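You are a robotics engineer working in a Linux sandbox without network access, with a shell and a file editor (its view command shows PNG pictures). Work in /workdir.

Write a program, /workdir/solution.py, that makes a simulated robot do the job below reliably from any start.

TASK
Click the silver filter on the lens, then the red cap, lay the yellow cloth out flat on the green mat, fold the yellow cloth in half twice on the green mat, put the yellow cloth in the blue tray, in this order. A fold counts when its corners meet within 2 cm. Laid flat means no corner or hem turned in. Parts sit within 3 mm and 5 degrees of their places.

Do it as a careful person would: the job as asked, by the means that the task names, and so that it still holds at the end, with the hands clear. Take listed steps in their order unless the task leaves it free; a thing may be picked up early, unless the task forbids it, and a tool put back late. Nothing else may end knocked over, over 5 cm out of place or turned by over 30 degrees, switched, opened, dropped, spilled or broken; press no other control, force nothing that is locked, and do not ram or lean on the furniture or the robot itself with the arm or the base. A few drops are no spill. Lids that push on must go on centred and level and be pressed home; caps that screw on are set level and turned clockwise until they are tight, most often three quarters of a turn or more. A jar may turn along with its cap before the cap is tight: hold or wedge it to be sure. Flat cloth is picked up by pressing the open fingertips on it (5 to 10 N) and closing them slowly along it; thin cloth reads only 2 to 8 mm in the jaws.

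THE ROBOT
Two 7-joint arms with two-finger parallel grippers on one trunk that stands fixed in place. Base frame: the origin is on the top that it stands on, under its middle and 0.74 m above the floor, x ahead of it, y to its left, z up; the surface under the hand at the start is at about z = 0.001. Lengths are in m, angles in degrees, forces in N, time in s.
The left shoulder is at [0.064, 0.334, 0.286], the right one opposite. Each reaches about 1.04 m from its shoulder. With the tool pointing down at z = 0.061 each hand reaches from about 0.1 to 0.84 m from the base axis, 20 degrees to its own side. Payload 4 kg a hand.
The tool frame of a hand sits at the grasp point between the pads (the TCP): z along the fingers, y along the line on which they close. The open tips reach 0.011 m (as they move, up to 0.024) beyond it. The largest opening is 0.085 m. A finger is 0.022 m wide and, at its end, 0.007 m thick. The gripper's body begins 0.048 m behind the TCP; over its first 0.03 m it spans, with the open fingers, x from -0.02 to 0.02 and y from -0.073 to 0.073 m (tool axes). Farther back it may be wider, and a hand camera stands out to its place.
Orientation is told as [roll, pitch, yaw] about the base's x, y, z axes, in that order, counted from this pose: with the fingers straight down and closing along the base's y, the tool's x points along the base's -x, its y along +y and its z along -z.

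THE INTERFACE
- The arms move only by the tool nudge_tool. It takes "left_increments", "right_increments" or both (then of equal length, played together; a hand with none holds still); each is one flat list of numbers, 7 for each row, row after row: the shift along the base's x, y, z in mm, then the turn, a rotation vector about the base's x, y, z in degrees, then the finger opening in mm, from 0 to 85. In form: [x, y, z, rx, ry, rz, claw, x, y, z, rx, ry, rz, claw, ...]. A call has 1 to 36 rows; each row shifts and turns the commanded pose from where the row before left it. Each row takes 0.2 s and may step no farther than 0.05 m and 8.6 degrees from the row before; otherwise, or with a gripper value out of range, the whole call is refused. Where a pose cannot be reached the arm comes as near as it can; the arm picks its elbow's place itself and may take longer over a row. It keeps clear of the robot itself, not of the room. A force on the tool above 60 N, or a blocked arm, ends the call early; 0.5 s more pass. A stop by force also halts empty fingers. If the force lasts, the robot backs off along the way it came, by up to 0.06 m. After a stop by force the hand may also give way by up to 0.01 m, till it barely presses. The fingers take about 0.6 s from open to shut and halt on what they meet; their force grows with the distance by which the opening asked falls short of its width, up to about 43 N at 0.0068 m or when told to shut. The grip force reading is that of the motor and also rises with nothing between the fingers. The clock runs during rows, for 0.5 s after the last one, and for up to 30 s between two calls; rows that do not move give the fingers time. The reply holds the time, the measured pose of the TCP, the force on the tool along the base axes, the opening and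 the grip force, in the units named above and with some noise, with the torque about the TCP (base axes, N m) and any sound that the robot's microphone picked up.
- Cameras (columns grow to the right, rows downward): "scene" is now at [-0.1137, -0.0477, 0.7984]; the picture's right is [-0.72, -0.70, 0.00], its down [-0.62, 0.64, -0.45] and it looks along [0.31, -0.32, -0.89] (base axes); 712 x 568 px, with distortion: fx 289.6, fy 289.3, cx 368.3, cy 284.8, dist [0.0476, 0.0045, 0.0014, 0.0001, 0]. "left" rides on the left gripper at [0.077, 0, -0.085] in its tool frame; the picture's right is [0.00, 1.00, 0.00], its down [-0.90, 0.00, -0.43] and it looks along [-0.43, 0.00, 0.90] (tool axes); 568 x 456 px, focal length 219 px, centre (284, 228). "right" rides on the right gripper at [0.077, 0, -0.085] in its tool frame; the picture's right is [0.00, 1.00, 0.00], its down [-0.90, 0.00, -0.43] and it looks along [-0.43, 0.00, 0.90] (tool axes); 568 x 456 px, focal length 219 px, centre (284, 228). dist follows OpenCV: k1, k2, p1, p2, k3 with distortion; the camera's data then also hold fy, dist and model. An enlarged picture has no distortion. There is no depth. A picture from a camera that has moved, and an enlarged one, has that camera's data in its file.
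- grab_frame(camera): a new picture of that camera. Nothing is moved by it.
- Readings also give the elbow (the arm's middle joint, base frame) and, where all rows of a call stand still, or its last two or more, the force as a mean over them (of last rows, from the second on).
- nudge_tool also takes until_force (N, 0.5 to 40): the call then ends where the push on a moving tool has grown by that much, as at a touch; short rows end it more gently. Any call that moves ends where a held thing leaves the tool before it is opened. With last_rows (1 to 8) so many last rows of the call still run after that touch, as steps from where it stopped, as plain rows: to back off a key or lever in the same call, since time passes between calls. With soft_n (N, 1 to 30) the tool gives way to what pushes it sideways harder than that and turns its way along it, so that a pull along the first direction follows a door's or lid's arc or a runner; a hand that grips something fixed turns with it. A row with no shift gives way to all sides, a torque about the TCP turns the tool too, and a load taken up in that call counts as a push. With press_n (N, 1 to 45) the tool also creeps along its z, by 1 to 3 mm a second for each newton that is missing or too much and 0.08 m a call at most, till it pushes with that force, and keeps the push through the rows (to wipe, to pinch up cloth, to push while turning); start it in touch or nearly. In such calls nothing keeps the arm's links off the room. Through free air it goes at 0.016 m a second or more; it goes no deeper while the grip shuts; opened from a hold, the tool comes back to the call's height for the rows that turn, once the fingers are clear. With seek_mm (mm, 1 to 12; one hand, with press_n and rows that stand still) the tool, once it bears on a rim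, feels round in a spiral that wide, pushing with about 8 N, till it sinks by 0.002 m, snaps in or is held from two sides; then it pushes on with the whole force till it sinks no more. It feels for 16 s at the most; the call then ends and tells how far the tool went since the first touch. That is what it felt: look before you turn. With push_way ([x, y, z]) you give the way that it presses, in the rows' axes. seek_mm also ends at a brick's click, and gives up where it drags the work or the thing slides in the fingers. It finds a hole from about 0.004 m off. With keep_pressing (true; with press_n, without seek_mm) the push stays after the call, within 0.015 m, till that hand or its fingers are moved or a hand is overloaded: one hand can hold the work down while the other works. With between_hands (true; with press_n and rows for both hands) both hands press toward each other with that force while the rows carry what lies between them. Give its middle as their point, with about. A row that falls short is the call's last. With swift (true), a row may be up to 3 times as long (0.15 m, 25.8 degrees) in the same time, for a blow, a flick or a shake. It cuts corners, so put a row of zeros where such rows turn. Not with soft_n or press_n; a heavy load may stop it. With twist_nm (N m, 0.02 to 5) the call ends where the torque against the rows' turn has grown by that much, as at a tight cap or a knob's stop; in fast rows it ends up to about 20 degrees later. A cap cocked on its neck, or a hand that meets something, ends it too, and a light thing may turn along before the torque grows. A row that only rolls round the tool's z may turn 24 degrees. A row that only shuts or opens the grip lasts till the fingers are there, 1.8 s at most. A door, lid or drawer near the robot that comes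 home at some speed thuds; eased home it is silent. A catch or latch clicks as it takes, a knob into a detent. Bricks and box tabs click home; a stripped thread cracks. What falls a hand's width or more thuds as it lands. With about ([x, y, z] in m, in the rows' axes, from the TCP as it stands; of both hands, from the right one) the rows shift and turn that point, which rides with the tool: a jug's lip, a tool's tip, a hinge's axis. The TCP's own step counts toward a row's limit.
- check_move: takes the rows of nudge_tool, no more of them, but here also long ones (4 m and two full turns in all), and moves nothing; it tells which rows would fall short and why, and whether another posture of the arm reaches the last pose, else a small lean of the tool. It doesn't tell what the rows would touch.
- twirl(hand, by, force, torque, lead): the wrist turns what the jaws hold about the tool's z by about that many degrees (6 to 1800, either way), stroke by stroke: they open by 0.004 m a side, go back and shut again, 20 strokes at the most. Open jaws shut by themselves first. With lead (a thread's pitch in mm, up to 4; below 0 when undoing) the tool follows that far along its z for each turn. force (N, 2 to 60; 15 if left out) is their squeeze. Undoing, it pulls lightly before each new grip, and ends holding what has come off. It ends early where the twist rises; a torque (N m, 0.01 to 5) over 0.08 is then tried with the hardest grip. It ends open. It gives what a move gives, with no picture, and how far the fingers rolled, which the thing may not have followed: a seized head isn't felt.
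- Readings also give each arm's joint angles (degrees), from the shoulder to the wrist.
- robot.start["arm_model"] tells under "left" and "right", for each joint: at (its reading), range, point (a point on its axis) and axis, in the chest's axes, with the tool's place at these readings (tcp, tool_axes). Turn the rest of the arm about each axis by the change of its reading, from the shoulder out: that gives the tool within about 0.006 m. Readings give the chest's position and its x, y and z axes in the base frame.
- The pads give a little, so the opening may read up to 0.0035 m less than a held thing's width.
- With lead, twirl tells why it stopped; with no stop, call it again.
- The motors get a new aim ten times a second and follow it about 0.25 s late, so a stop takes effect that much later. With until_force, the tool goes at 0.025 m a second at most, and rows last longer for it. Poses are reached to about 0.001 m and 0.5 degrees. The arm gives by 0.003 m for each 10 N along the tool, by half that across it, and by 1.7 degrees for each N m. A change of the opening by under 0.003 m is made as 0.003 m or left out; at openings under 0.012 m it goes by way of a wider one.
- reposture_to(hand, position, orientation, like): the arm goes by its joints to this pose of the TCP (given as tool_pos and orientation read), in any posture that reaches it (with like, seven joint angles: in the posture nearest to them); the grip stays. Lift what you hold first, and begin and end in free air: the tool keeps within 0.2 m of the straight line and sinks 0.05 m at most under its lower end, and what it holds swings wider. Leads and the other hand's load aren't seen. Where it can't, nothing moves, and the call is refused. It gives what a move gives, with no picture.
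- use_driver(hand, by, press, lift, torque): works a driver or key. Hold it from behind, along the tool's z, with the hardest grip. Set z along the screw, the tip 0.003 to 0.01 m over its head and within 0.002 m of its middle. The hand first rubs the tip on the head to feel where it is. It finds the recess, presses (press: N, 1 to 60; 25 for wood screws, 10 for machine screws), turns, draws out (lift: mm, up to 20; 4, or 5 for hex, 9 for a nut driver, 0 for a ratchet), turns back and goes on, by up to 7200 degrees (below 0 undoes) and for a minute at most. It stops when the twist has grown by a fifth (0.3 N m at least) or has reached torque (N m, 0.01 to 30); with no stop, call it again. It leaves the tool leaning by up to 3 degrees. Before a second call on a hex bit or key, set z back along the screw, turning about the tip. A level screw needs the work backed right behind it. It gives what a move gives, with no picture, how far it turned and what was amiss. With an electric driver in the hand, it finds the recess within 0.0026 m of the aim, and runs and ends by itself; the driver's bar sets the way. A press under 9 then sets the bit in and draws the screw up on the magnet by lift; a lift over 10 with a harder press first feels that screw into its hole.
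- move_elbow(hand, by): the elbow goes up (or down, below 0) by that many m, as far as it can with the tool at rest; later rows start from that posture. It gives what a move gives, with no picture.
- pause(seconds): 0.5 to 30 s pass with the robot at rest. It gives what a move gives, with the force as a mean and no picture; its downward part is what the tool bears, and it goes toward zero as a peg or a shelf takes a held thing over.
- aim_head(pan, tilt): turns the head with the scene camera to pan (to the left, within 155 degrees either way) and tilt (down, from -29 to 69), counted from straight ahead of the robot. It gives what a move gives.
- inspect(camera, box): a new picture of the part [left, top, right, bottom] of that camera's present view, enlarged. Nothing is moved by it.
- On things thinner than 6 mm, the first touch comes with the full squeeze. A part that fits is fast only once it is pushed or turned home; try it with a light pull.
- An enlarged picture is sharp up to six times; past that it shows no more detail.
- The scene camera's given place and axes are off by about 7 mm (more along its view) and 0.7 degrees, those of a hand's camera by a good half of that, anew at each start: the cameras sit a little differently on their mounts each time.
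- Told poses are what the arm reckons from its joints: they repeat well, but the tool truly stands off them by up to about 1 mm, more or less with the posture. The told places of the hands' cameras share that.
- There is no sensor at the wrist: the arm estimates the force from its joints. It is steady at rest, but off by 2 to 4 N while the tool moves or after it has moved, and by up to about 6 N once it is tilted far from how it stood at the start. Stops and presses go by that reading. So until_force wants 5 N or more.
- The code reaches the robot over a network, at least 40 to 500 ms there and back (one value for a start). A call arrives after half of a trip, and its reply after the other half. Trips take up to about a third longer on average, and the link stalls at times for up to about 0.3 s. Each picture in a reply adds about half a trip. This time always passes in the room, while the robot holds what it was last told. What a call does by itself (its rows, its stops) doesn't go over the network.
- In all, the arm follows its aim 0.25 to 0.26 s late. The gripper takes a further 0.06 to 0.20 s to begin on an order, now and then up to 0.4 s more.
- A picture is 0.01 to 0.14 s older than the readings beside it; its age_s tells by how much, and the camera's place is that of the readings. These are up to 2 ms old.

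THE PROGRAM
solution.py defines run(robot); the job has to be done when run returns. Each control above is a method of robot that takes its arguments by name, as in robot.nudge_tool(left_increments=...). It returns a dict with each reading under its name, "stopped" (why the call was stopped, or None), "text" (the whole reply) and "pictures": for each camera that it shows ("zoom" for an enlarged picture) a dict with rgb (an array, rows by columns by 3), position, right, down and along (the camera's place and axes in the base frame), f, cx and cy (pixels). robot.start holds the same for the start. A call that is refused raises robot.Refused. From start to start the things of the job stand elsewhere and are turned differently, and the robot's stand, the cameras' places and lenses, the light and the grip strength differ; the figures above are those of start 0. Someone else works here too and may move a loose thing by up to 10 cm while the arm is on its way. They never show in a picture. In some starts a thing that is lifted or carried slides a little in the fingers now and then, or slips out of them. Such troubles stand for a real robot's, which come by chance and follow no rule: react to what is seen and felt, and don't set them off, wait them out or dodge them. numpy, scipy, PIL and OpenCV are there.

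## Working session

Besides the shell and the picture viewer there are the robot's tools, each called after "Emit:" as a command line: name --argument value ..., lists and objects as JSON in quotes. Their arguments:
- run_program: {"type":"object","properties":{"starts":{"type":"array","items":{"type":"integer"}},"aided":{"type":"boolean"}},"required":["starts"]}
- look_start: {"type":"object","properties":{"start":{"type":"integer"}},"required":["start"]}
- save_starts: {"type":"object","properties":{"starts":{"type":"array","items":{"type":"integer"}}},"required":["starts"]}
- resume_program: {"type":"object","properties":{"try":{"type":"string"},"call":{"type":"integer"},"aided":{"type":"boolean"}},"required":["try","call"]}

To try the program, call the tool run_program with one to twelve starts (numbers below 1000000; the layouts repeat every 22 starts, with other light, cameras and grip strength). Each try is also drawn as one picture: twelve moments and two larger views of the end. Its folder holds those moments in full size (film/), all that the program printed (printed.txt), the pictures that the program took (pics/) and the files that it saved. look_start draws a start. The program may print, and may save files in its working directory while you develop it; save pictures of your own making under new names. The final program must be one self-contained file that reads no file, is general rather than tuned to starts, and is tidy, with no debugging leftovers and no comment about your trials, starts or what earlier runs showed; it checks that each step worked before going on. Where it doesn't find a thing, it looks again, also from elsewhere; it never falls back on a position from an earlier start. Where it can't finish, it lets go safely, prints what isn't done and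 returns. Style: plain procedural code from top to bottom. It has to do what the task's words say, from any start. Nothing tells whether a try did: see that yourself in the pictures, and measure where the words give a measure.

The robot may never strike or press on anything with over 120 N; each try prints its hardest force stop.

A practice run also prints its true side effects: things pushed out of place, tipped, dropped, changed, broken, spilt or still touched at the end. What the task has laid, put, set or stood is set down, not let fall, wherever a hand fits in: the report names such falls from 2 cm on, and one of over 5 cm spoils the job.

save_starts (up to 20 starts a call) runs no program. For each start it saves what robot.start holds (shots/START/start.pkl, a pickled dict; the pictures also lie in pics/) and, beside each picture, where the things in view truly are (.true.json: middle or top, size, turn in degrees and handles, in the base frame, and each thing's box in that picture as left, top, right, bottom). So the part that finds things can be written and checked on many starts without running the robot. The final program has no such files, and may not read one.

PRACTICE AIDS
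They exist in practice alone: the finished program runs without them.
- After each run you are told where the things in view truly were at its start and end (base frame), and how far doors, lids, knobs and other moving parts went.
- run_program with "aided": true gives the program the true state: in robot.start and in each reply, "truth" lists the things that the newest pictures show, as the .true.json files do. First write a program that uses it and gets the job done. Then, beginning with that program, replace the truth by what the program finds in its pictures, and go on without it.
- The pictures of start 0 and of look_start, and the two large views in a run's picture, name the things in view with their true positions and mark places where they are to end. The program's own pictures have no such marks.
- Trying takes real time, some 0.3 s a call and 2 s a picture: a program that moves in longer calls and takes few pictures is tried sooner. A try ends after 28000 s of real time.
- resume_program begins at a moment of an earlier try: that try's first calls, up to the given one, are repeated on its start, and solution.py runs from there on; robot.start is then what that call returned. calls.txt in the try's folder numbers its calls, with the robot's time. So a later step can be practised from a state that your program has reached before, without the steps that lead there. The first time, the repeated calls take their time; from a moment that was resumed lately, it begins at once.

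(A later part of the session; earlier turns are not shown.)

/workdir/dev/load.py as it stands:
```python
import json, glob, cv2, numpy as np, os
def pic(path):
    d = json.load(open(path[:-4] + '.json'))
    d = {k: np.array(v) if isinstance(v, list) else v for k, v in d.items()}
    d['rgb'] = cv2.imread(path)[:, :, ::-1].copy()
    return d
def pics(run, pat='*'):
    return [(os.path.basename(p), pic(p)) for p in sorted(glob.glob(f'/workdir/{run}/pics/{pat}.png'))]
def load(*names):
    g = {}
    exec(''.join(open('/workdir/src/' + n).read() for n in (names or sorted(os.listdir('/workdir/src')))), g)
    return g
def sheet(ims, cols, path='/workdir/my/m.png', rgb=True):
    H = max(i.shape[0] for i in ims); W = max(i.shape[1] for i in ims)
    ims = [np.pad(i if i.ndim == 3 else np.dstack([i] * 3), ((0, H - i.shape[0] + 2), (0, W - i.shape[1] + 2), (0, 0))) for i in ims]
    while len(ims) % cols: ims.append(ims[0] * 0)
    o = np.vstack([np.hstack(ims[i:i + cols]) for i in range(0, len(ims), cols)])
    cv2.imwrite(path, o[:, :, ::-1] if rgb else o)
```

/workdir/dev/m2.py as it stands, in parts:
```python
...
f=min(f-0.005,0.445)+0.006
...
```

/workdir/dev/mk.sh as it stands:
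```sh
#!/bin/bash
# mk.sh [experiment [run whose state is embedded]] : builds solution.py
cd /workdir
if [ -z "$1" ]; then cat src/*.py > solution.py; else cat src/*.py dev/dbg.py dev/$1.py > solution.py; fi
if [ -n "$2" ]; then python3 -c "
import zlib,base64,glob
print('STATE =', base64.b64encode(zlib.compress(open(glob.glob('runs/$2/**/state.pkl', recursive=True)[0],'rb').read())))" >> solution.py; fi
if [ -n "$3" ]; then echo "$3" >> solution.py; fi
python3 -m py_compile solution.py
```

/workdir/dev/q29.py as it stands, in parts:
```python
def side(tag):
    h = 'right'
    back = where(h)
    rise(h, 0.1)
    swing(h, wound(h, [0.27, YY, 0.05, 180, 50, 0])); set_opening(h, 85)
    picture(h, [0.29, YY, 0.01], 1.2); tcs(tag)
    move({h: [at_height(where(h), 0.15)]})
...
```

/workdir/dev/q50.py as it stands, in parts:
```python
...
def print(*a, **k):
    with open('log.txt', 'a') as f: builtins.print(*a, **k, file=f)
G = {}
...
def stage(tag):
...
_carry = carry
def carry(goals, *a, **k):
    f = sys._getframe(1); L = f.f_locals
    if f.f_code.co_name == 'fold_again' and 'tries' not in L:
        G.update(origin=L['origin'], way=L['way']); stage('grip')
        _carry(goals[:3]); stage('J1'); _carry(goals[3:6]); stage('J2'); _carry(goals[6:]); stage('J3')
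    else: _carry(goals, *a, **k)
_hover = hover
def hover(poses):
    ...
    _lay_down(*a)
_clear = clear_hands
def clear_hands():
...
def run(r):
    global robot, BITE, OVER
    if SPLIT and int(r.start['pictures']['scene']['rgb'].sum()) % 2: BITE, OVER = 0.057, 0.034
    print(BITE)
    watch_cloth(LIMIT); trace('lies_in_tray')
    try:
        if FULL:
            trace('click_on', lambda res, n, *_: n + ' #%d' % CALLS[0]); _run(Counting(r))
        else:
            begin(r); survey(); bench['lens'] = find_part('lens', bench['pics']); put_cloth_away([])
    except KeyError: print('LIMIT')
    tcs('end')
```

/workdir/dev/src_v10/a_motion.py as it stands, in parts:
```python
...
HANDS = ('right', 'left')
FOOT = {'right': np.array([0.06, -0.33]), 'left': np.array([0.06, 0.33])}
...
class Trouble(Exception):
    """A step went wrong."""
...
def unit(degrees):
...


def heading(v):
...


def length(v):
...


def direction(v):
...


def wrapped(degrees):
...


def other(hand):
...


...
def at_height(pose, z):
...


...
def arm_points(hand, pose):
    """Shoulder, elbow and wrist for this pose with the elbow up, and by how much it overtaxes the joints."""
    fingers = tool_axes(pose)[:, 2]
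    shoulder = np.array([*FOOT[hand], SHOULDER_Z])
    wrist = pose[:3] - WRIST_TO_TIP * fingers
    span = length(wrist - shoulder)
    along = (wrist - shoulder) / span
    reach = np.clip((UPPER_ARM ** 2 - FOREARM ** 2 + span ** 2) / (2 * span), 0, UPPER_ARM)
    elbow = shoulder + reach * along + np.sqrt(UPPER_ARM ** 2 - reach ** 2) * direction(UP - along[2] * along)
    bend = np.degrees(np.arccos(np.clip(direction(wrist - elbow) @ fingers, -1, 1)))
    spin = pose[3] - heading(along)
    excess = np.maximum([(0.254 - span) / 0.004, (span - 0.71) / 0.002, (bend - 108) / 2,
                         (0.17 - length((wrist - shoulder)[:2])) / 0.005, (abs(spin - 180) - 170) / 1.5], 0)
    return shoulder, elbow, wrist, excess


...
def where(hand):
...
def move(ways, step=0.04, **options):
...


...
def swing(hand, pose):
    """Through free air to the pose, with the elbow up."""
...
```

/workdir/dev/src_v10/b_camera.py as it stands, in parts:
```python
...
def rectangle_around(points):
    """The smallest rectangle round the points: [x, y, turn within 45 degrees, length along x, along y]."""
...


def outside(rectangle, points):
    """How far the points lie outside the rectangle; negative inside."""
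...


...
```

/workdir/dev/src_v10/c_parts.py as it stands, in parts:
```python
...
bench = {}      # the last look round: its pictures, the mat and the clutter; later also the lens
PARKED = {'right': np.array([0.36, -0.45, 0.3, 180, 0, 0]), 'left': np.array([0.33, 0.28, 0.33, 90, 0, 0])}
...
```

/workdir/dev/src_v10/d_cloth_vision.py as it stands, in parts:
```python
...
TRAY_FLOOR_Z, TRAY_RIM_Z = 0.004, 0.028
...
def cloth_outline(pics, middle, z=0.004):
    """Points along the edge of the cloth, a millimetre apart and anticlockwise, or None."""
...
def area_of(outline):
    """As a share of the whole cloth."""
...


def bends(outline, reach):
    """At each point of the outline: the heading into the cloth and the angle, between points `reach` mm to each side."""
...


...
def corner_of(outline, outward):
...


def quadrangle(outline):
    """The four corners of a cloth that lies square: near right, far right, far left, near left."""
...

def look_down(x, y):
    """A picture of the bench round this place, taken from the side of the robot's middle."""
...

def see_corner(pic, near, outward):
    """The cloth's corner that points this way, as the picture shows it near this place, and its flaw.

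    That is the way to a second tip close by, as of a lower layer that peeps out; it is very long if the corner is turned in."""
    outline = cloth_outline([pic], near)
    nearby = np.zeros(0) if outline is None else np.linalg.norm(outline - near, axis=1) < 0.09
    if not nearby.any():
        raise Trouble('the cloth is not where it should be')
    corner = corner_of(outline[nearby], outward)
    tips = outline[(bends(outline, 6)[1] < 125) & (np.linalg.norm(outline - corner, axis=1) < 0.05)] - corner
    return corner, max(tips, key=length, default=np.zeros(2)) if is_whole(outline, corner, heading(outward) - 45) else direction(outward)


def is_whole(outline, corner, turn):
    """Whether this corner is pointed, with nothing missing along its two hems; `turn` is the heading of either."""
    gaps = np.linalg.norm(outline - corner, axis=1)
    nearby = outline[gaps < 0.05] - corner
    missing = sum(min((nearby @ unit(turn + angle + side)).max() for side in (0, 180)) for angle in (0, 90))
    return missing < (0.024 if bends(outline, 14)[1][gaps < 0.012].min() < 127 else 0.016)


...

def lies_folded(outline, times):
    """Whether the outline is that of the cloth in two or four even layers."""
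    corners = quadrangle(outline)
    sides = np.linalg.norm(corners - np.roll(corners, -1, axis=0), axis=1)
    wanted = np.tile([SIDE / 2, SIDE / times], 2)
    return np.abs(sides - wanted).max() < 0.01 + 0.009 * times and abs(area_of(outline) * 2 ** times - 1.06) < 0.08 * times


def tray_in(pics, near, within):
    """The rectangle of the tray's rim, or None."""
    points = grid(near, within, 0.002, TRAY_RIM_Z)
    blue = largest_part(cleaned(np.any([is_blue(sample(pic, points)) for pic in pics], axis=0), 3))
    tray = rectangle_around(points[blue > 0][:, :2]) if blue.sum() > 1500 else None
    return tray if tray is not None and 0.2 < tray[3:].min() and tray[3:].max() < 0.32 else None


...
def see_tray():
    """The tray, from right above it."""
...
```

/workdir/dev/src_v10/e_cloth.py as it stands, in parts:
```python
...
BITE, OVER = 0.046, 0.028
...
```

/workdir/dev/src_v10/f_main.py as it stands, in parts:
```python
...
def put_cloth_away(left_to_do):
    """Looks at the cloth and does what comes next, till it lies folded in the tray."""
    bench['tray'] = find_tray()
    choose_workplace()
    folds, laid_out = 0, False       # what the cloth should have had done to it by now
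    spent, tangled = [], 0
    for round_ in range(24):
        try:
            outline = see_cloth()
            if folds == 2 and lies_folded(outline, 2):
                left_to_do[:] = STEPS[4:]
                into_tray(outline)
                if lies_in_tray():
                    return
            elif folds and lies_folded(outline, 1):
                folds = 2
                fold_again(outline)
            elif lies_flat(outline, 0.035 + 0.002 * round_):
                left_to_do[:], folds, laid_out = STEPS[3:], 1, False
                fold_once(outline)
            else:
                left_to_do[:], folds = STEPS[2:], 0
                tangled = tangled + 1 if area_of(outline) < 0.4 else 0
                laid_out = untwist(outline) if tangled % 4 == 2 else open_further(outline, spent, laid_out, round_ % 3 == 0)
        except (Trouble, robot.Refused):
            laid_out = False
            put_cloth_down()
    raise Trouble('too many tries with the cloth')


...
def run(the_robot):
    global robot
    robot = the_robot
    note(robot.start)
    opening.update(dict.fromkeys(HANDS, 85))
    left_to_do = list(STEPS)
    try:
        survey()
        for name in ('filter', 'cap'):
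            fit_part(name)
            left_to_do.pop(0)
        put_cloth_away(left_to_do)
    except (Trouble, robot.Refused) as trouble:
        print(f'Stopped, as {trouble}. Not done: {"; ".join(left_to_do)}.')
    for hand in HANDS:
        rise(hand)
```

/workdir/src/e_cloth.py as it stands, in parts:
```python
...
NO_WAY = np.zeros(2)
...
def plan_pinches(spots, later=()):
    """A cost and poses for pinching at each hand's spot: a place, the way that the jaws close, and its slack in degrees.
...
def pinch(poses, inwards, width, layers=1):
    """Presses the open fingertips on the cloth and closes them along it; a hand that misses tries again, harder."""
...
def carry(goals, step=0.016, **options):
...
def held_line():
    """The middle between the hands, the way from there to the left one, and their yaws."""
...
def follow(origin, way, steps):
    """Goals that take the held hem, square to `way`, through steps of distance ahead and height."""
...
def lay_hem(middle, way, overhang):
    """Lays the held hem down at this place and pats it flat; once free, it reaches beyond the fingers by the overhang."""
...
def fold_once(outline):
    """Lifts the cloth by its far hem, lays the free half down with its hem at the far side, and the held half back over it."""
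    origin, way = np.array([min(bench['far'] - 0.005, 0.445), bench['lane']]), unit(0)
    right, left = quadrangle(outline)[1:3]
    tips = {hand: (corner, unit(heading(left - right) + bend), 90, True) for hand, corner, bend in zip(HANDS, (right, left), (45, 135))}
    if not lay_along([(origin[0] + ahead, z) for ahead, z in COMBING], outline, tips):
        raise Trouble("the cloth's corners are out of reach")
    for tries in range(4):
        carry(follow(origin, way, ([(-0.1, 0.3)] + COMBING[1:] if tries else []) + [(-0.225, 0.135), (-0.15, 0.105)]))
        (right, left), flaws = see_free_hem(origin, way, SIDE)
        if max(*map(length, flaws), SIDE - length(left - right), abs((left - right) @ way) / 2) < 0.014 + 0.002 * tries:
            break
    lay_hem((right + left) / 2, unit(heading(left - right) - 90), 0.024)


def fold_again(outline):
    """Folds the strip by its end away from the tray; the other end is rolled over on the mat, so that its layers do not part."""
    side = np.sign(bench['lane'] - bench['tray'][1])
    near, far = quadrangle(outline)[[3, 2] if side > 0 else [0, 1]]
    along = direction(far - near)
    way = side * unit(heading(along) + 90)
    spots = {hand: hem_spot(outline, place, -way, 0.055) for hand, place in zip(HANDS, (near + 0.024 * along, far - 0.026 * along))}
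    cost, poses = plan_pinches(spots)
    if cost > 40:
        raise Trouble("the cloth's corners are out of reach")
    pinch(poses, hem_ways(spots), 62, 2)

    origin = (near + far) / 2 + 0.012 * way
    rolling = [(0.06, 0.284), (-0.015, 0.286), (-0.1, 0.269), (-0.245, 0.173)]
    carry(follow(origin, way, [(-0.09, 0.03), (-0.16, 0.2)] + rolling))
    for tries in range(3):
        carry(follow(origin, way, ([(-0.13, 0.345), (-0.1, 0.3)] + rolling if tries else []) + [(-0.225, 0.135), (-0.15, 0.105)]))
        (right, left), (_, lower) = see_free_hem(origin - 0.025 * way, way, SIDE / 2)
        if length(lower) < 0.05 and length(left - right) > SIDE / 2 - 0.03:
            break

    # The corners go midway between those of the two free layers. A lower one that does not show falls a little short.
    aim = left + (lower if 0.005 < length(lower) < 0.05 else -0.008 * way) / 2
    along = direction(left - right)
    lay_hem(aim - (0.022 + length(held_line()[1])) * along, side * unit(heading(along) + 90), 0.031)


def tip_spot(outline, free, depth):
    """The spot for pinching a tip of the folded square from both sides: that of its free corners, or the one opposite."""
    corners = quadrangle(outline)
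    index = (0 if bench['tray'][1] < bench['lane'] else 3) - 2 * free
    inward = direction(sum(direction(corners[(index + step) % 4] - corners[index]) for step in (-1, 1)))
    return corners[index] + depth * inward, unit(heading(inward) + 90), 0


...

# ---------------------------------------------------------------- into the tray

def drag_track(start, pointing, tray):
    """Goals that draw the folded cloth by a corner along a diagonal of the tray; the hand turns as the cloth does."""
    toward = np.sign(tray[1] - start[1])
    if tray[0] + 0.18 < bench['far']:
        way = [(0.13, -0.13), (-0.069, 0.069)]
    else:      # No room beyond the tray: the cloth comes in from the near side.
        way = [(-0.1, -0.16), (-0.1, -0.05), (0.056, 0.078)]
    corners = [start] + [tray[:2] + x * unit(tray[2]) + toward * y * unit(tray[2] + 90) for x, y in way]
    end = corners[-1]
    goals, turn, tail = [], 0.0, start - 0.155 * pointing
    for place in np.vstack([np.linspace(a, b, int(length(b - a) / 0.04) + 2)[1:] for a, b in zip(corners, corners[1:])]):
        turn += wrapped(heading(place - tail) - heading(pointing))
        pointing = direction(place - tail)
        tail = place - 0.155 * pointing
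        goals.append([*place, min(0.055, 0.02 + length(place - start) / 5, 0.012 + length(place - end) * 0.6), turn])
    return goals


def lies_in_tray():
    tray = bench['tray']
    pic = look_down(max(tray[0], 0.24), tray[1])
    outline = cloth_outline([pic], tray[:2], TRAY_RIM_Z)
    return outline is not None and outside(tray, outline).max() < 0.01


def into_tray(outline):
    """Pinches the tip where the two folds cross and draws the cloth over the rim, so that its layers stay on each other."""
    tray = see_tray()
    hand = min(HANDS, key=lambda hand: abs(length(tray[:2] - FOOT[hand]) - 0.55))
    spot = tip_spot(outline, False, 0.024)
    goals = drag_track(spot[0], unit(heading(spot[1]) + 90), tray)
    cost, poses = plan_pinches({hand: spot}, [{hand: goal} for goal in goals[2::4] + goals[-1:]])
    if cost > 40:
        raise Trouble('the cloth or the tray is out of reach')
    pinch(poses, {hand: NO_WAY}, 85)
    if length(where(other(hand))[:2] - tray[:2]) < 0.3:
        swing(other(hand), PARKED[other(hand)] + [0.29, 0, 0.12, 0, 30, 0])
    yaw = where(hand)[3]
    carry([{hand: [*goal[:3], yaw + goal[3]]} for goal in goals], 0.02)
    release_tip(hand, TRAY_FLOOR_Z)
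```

```bash
cd /workdir && cat dev/t32.py | cut -c1-200; python3 dev/t32.py 2>&1 | tail -45 | cut -c1-150
```

```text
import sys; sys.path.insert(0,'/workdir/dev')
from load import *
import pickle,re,ast
g=load(); globals().update(g)
ims=[]
for run in sorted(glob.glob('runs/14[23]_*'))+sorted(glob.glob('runs/139_*')):
    b,m=pickle.load(open(run+'/state.pkl','rb')); mounts.update(m); bench.update(b)
    L=[l for l in open(run+'/log.txt') if 'see_cloth' in l]
    fs=sorted(glob.glob(run+'/pics/*right.png')); P=[(f,json.load(open(f[:-4]+'.json'))) for f in fs if '/000' not in f]
    pairs=[(a[0],c[0]) for a,c in zip(P,P[1:]) if abs(a[1]['position'][1]-b['lane']-0.125)<0.03 and abs(c[1]['position'][1]-b['lane']+0.095)<0.03 and abs(a[1]['position'][0]-0.3)<0.02]
    if len(pairs)<len(L): continue
    pairs=pairs[-len(L):]
    for l,pr in zip(L,pairs):
        mm_=re.search(r'\(a([\d.]+),\[.*?\],(.*)\)$',l.strip()); t=ast.literal_eval(mm_[2])
        if not t or not 0.47<t[0]<0.55: continue
        C=np.array(t[1]); k=np.argsort(C[:,1]); gaps=[np.linalg.norm((C[k[0]]-C[k[1]])[:2]),np.linalg.norm((C[k[2]]-C[k[3]])[:2])]
        if max(gaps)>60: continue
        ps=[dict(pic(f),name='right') for f in pr]; O=cloth_outline(ps,(0.3,b['lane'])); Q=quadrangle(O)
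        fl=[]
        for c,o in zip(Q[1:3],([1,-1],[1,1])):
            tips = O[(bends(O, 6)[1] < 135) & (np.linalg.norm(O - c, axis=1) < 0.05)] - c
            fl.append((round(1000*max(map(length,tips),default=0)),int(is_whole(O,c,rectangle_around(O)[2]))))
        print(run[5:],np.round(gaps),fl,'a%.3f'%area_of(O),(1000*np.linalg.norm(Q-np.roll(Q,-1,0),axis=1)).round())
        if max(gaps)>14:
            pts,v=top_view(ps,(0.36,b['lane']),0.21,0.004); v=v[::-1,70:350,::-1].copy(); cv2.putText(v,run[-3:],(3,14),0,0.5,(255,255,255)); ims.append(v)
cv2.imwrite('my/m.png',np.hstack(ims[:6]))
142_start110 [4. 3.] [(1, 1), (5, 1)] a0.521 [174. 348. 177. 364.]
142_start111 [9. 4.] [(3, 1), (1, 1)] a0.519 [176. 348. 176. 361.]
142_start112 [29. 26.] [(24, 1), (21, 1)] a0.530 [165. 339. 180. 360.]
142_start113 [4. 4.] [(3, 1), (5, 1)] a0.520 [178. 347. 175. 363.]
142_start114 [8. 8.] [(2, 1), (3, 1)] a0.530 [177. 351. 178. 365.]
142_start115 [ 4. 17.] [(2, 1), (2, 1)] a0.517 [175. 340. 174. 362.]
142_start117 [ 9. 21.] [(3, 1), (3, 1)] a0.527 [174. 348. 178. 364.]
142_start121 [6. 3.] [(3, 1), (2, 1)] a0.516 [173. 351. 170. 364.]
142_start122 [3. 1.] [(2, 1), (4, 1)] a0.513 [175. 346. 175. 362.]
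142_start124 [6. 6.] [(2, 1), (0, 1)] a0.529 [175. 352. 175. 361.]
142_start127 [2. 7.] [(1, 1), (1, 1)] a0.521 [174. 351. 170. 361.]
143_start132 [14. 21.] [(5, 1), (2, 1)] a0.516 [173. 358. 165. 361.]
143_start133 [7. 4.] [(2, 1), (3, 1)] a0.513 [177. 348. 170. 362.]
143_start134 [3. 8.] [(0, 1), (4, 1)] a0.525 [175. 346. 175. 362.]
143_start135 [12. 32.] [(4, 1), (4, 1)] a0.515 [179. 351. 157. 362.]
143_start136 [10.  4.] [(4, 1), (3, 1)] a0.503 [177. 345. 167. 362.]
143_start138 [7. 6.] [(2, 1), (4, 1)] a0.518 [175. 352. 171. 364.]
143_start140 [5. 3.] [(2, 1), (5, 1)] a0.516 [176. 351. 175. 361.]
143_start143 [7. 5.] [(1, 1), (0, 1)] a0.528 [178. 352. 176. 363.]
143_start144 [3. 5.] [(1, 1), (1, 1)] a0.523 [176. 348. 176. 365.]
143_start149 [8. 3.] [(1, 1), (3, 1)] a0.517 [175. 348. 171. 361.]
143_start152 [7. 5.] [(2, 1), (3, 1)] a0.522 [174. 353. 171. 363.]
139_start44 [14. 11.] [(3, 1), (0, 1)] a0.523 [176. 345. 169. 362.]
139_start45 [4. 4.] [(3, 1), (3, 1)] a0.516 [173. 348. 177. 361.]
139_start46 [17. 13.] [(0, 1), (15, 1)] a0.524 [179. 344. 165. 363.]
139_start48 [6. 9.] [(1, 1), (1, 1)] a0.530 [174. 347. 180. 364.]
139_start50 [9. 8.] [(4, 1), (0, 1)] a0.524 [178. 351. 164. 361.]
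139_start52 [11. 16.] [(3, 1), (6, 1)] a0.509 [175. 338. 168. 363.]
139_start55 [6. 5.] [(0, 1), (3, 1)] a0.514 [173. 344. 169. 360.]
139_start56 [ 7. 31.] [(2, 1), (0, 0)] a0.528 [173. 347. 176. 361.]
139_start59 [15. 15.] [(17, 0), (2, 1)] a0.523 [167. 346. 173. 361.]
```

```bash
cd /workdir && python3 - <<'E'
p='src/e_cloth.py'; s=open(p).read()
a=s.index("def tip_spot"); b=s.index("# ---------------------------------------------------------------- into the tray")
s=s[:a]+s[b:]
s=s.replace('''    lay_hem((right + left) / 2, unit(heading(left - right) - 90), 0.024)''','''    # The upper hem stays a little short: the next fold draws the lower corner in.
    lay_hem((right + left) / 2 - 0.006 * way, unit(heading(left - right) - 90), 0.024)''')
s=s.replace("(lower if 0.005 < length(lower) < 0.05 else -0.008 * way) / 2","(lower if 0.005 < length(lower) < 0.05 else -0.011 * way) / 2")
s=s.replace("lay_hem(aim - (0.022 + length","lay_hem(aim - (0.021 + length")
a=s.index("def drag_track"); 
s=s[:a]+'''def drag_track(start, pointing, tray):
    """Goals that draw the folded cloth by a corner along a diagonal of the tray; the hand turns as the cloth does."""
    toward = np.sign(tray[1] - bench['lane'])
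    if tray[0] + 0.18 < bench['far']:
        way = [(0.13, -0.13), (-0.069, 0.069)]
    else:      # No room beyond the tray: the cloth comes in from the near side.
        way = [(-0.1, -0.16), (-0.1, -0.05), (0.056, 0.078)]
    *between, end = (tray[:2] + x * unit(tray[2]) + toward * y * unit(tray[2] + 90) for x, y in way)
    corners = [start, *(place for place in between if toward * (place[1] - start[1]) > 0.02), end]
    goals, turn, tail = [], 0.0, start - 0.155 * pointing
    for place in np.vstack([np.linspace(a, b, int(length(b - a) / 0.04) + 2)[1:] for a, b in zip(corners, corners[1:])]):
        turn += wrapped(heading(place - tail) - heading(pointing))
        pointing = direction(place - tail)
        tail = place - 0.155 * pointing
        goals.append([*place, min(0.055, 0.02 + length(place - start) / 5, 0.012 + length(place - end) * 0.6), turn])
    return goals


def lies_in_tray():
    tray = bench['tray']
    pic = look_down(max(tray[0], 0.24), tray[1])
    outline = cloth_outline([pic], tray[:2], TRAY_RIM_Z)
    return outline is not None and outside(tray, outline).max() < 0.01


def into_tray(outline):
    """Pinches the tip where the two folds cross and draws the cloth over the rim, so that its layers stay on each other."""
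    tray = see_tray()
    hand = min(HANDS, key=lambda hand: abs(length(tray[:2] - FOOT[hand]) - 0.55))
    tip, *beside = quadrangle(outline)[[0, 1, 3] if tray[1] < bench['lane'] else [3, 2, 0]]
    inward = direction(sum(direction(corner - tip) for corner in beside))
    place = tip + 0.024 * inward
    goals = drag_track(place, -inward, tray)
    cost, poses = plan_pinches({hand: (place, unit(heading(inward) + 90), 0)}, [{hand: goal} for goal in goals[2::4] + goals[-1:]])
    if cost > 40:
        raise Trouble('the cloth or the tray is out of reach')
    pinch(poses, {hand: NO_WAY}, 85)
    if length(where(other(hand))[:2] - tray[:2]) < 0.3:
        swing(other(hand), PARKED[other(hand)] + [0.29, 0, 0.12, 0, 30, 0])
    yaw = where(hand)[3]
    carry([{hand: [*goal[:3], yaw + goal[3]]} for goal in goals], 0.02)
    move({hand: [at_height(where(hand), TRAY_FLOOR_Z + 0.003)]}, 0.009)
    let_go({hand: NO_WAY}, 40)
'''
open(p,'w').write(s)

p='src/d_cloth_vision.py'; s=open(p).read()
a=s.index("def see_corner"); b=s.index("def is_whole")
s=s[:a]+'''def see_corner(pic, near, outward):
    """The cloth's corner that points this way, as the picture shows it near this place, and its flaw."""
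    outline = cloth_outline([pic], near)
    nearby = np.zeros(0) if outline is None else np.linalg.norm(outline - near, axis=1) < 0.09
    if not nearby.any():
        raise Trouble('the cloth is not where it should be')
    corner = corner_of(outline[nearby], outward)
    return corner, flaw_of(outline, corner, outward)


def flaw_of(outline, corner, outward):
    """The way from a corner to a second tip close by, as of a lower layer that peeps out; very long if the corner is turned in."""
    tips = outline[(bends(outline, 6)[1] < 125) & (np.linalg.norm(outline - corner, axis=1) < 0.05)] - corner
    return max(tips, key=length, default=np.zeros(2)) if is_whole(outline, corner, heading(outward) - 45) else direction(outward)


'''+s[b:]
a=s.index("def lies_folded"); b=s.index("def tray_in")
s=s[:a]+'''def lies_folded_once(outline, slack):
    """Whether the outline is that of a strip of two layers, even to within the slack."""
    corners, turn = quadrangle(outline), rectangle_around(outline)[2]
    sides = np.linalg.norm(corners - np.roll(corners, -1, axis=0), axis=1)
    flaws = [length(flaw_of(outline, corner, unit(turn + angle))) for corner, angle in zip(corners[1:3], (-45, 45))]
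    return 0.48 < area_of(outline) < 0.57 and np.abs(sides - [0.177, 0.348, 0.177, 0.36]).max() < slack and max(flaws) < slack + 0.005


def lies_folded_twice(outline):
    return 0.22 < area_of(outline) < 0.31 and rectangle_around(outline)[3:].max() < 0.225


'''+s[b:]
open(p,'w').write(s)
p='src/f_main.py'; s=open(p).read()
s=s.replace("lies_folded(outline, 2)","lies_folded_twice(outline)").replace("lies_folded(outline, 1)","lies_folded_once(outline, 0.012 + 0.0005 * round_)")
open(p,'w').write(s)
p='src/a_motion.py'; s=open(p).read()
s=s.replace("(span - 0.71) / 0.002","(span - 0.718) / 0.002")
open(p,'w').write(s)

s=open('dev/q50.py').read()
s=s.replace("_carry(goals[:3]); stage('J1'); _carry(goals[3:6]); stage('J2'); _carry(goals[6:]); stage('J3')","_carry(goals)")
s=s.replace("""    if SPLIT and int(r.start['pictures']['scene']['rgb'].sum()) % 2: BITE, OVER = 0.057, 0.034
    print(BITE)
""","""    G['var'] = int(r.start['pictures']['scene']['rgb'].sum()) % 2 if SPLIT else 0
    print('var', G['var'])
""").replace("global robot, BITE, OVER","global robot")
s=s.replace("""    else: _carry(goals, *a, **k)
""","""    elif f.f_code.co_name == 'lay_hem' and 'aim' in G and G['var']:
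        out = 0.008 * direction(held_line()[1]); way = L['way']
        _carry(follow(L['landing'], way, [(-0.07, 0.085)]) + follow(L['landing'] + out, way, [(0.016, 0.048), (0.016, 0.03)]) + follow(L['landing'], way, [(0, 0.016)]), 0.01); stage('landed')
    else:
        _carry(goals, *a, **k)
        if f.f_code.co_name == 'lay_hem' and 'aim' in G: stage('landed')
_let_go = let_go
def let_go(*a, **k):
    _let_go(*a, **k)
    if sys._getframe(2).f_code.co_name == 'lay_hem' and 'aim' in G: stage('released')
""")
s=s.replace("_clear = clear_hands","_clear = clear_hands") 
open('dev/q52.py','w').write(s)
E
grep -n "lies_folded" dev/m2.py dev/mock.py; dev/mk.sh && python3 dev/m2.py 118_start11 | tail -32 | cut -c1-130; python3 dev/m2.py 118_start21 | tail -12 | cut -c1-130; sed -n 14,34p dev/q52.py
```

```text
   mock [[295, -538, 105, 90, 0, 0, 0], [295, -246, 105, 90, 0, 0, 0]] strain 0.0
   mock [[415, -538, 16, 90, 0, 0, 0], [415, -246, 16, 90, 0, 0, 0]] strain 0.0
   mock [[438, -538, 14, 90, 0, 0, 46], [438, -246, 14, 90, 0, 0, 46]] strain 0.0
   mock [[438, -538, 41, 90, 0, 0, 46], [438, -246, 41, 90, 0, 0, 46]] strain 0.0
   mock [[427, -538, 10, 90, 0, 0, 6], [427, -246, 10, 90, 0, 0, 6]] strain 0.0
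   mock [[427, -538, 45, 90, 0, 0, 6], [427, -246, 45, 90, 0, 0, 6]] strain 0.0
   mock [[427, -538, 180, 90, 0, 0, 6], [427, -96, 180, 90, 0, 0, 6]] strain 0.0

   mock [[305, -240, 72, 360, 0, 0, 48], [431, -240, 72, 180, 0, 0, 48]] strain 1.7
   mock [[305, -240, 0, 360, 0, -1, 62], [431, -240, 0, 180, 0, -1, 62]] strain 2.8
   mock [[305, -271, 6, 360, 0, -5, 0], [431, -271, 6, 180, 0, -5, 0]] strain 2.1
   mock [[306, -358, 186, 355, 9, -8, 0], [432, -358, 186, 180, 1, -19, 0]] strain 0.1
   mock [[306, -185, 268, 360, 6, 1, 0], [432, -185, 268, 180, -5, -3, 0]] strain 0.0
   mock [[306, -289, 272, 358, 8, 1, 0], [432, -290, 272, 179, 1, -15, 0]] strain 0.1
   mock [[306, -449, 173, 347, 9, -19, 0], [432, -449, 173, 179, 5, -31, 0]] strain 0.1
   mock [[306, -354, 105, 360, 7, -11, 0], [432, -354, 105, 180, -3, -17, 0]] strain 0.1
   mock [[309, -265, 16, 360, 5, -7, 0], [436, -265, 16, 181, 0, -4, 0]] strain 0.8
   mock [[309, -239, 12, 360, 5, -7, 53], [436, -239, 12, 181, 0, -4, 53]] strain 1.9
   mock [[309, -239, 39, 359, 5, -1, 53], [436, -239, 39, 181, -4, -2, 53]] strain 0.2
   mock [[309, -250, 10, 359, 4, -2, 6], [436, -250, 10, 181, 1, -5, 6]] strain 1.1
   mock [[309, -250, 45, 359, 4, 1, 6], [435, -250, 45, 180, -4, -6, 6]] strain 0.2
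   mock [[309, -250, 180, 359, 0, 0, 6], [435, -100, 180, 180, 0, 0, 6]] strain 0.0

   mock [[298, -415, 72, 225, 0, 0, 48], [330, 280, 330, 90, 0, 0, 6]] strain 0.0
   mock [[298, -415, -8, 225, 0, 0, 85], [330, 280, 330, 90, 0, 0, 6]] strain 0.0
   mock [[298, -415, 5, 225, 0, 0, 0], [330, 280, 330, 90, 0, 0, 6]] strain 0.0
   mock [[293, -610, 55, 254, 0, 0, 0], [330, 280, 330, 90, 0, 0, 6]] strain 0.0
   mock [[204, -786, 55, 243, 0, 0, 0], [330, 280, 330, 90, 0, 0, 6]] strain 0.0
   mock [[92, -898, 12, 232, 0, 0, 0], [330, 280, 330, 90, 0, 0, 6]] strain 0.0
   mock [[92, -898, 7, 232, 0, 0, 0], [330, 280, 330, 90, 0, 0, 6]] strain 0.0
   mock [[92, -898, 6, 232, 0, 0, 40], [330, 280, 330, 90, 0, 0, 6]] strain 0.0
   mock [[92, -898, 86, 232, 0, 0, 40], [330, 280, 330, 90, 0, 0, 6]] strain 0.0
   mock [[283, -147, 45, 360, 6, 0, 6], [410, -147, 45, 180, -6, 0, 6]] strain 0.0
   mock [[283, -147, 180, 360, 0, 0, 6], [410, 3, 180, 180, 0, 0, 6]] strain 0.0

   mock [[272, 18, 72, 315, 0, 0, 48], [330, 280, 330, 90, 0, 0, 6]] strain 0.0
   mock [[272, 18, -8, 315, 0, 0, 85], [330, 280, 330, 90, 0, 0, 6]] strain 0.0
   mock [[272, 18, 5, 315, 0, 0, 0], [330, 280, 330, 90, 0, 0, 6]] strain 0.0
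   mock [[208, 159, 51, 303, 0, 0, 0], [620, 280, 450, 90, 30, 0, 6]] strain 0.0
   mock [[242, 316, 55, 272, 0, 0, 0], [620, 280, 450, 90, 30, 0, 6]] strain 0.0
   mock [[360, 410, 12, 240, 4, 14, 0], [620, 280, 450, 90, 30, 0, 6]] strain 0.0
   mock [[360, 410, 7, 240, 4, 14, 0], [620, 280, 450, 90, 30, 0, 6]] strain 0.0
   mock [[360, 410, 6, 240, 4, 14, 40], [620, 280, 450, 90, 30, 0, 6]] strain 0.0
   mock [[360, 410, 86, 240, 5, 15, 40], [620, 280, 450, 90, 30, 0, 6]] strain 0.0
    elif tag in ('J1', 'J2', 'J3'): print('  S', tag, rel(Tf, Bf), '@' + rel(Bf, G['origin']))
    elif tag == 'seen': print('  S seen Tf', rel(Tf, G['left']), 'Bf', rel(Bf, G['left']))
    else: print('  S', tag, 'Tf', rel(Tf, G['aim']), 'Bf', rel(Bf, G['aim']), 'Bh', rel(Bh, G['aim']), 'Th', rel(Th, G['aim']))
_carry = carry
def carry(goals, *a, **k):
    f = sys._getframe(1); L = f.f_locals
    if f.f_code.co_name == 'fold_again' and 'tries' not in L:
        G.update(origin=L['origin'], way=L['way']); stage('grip')
        _carry(goals)
    elif f.f_code.co_name == 'lay_hem' and 'aim' in G and G['var']:
        out = 0.008 * direction(held_line()[1]); way = L['way']
        _carry(follow(L['landing'], way, [(-0.07, 0.085)]) + follow(L['landing'] + out, way, [(0.016, 0.048), (0.016, 0.03)]) + follow(L['landing'], way, [(0, 0.016)]), 0.01); stage('landed')
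    else:
        _carry(goals, *a, **k)
        if f.f_code.co_name == 'lay_hem' and 'aim' in G: stage('landed')
_let_go = let_go
def let_go(*a, **k):
    _let_go(*a, **k)
    if sys._getframe(2).f_code.co_name == 'lay_hem' and 'aim' in G: stage('released')
_hover = hover
def hover(poses):
```

```bash
cd /workdir && dev/mk.sh q52 "" "LIMIT, FULL, SPLIT = 5, False, True"
```

```text
(no output)
```

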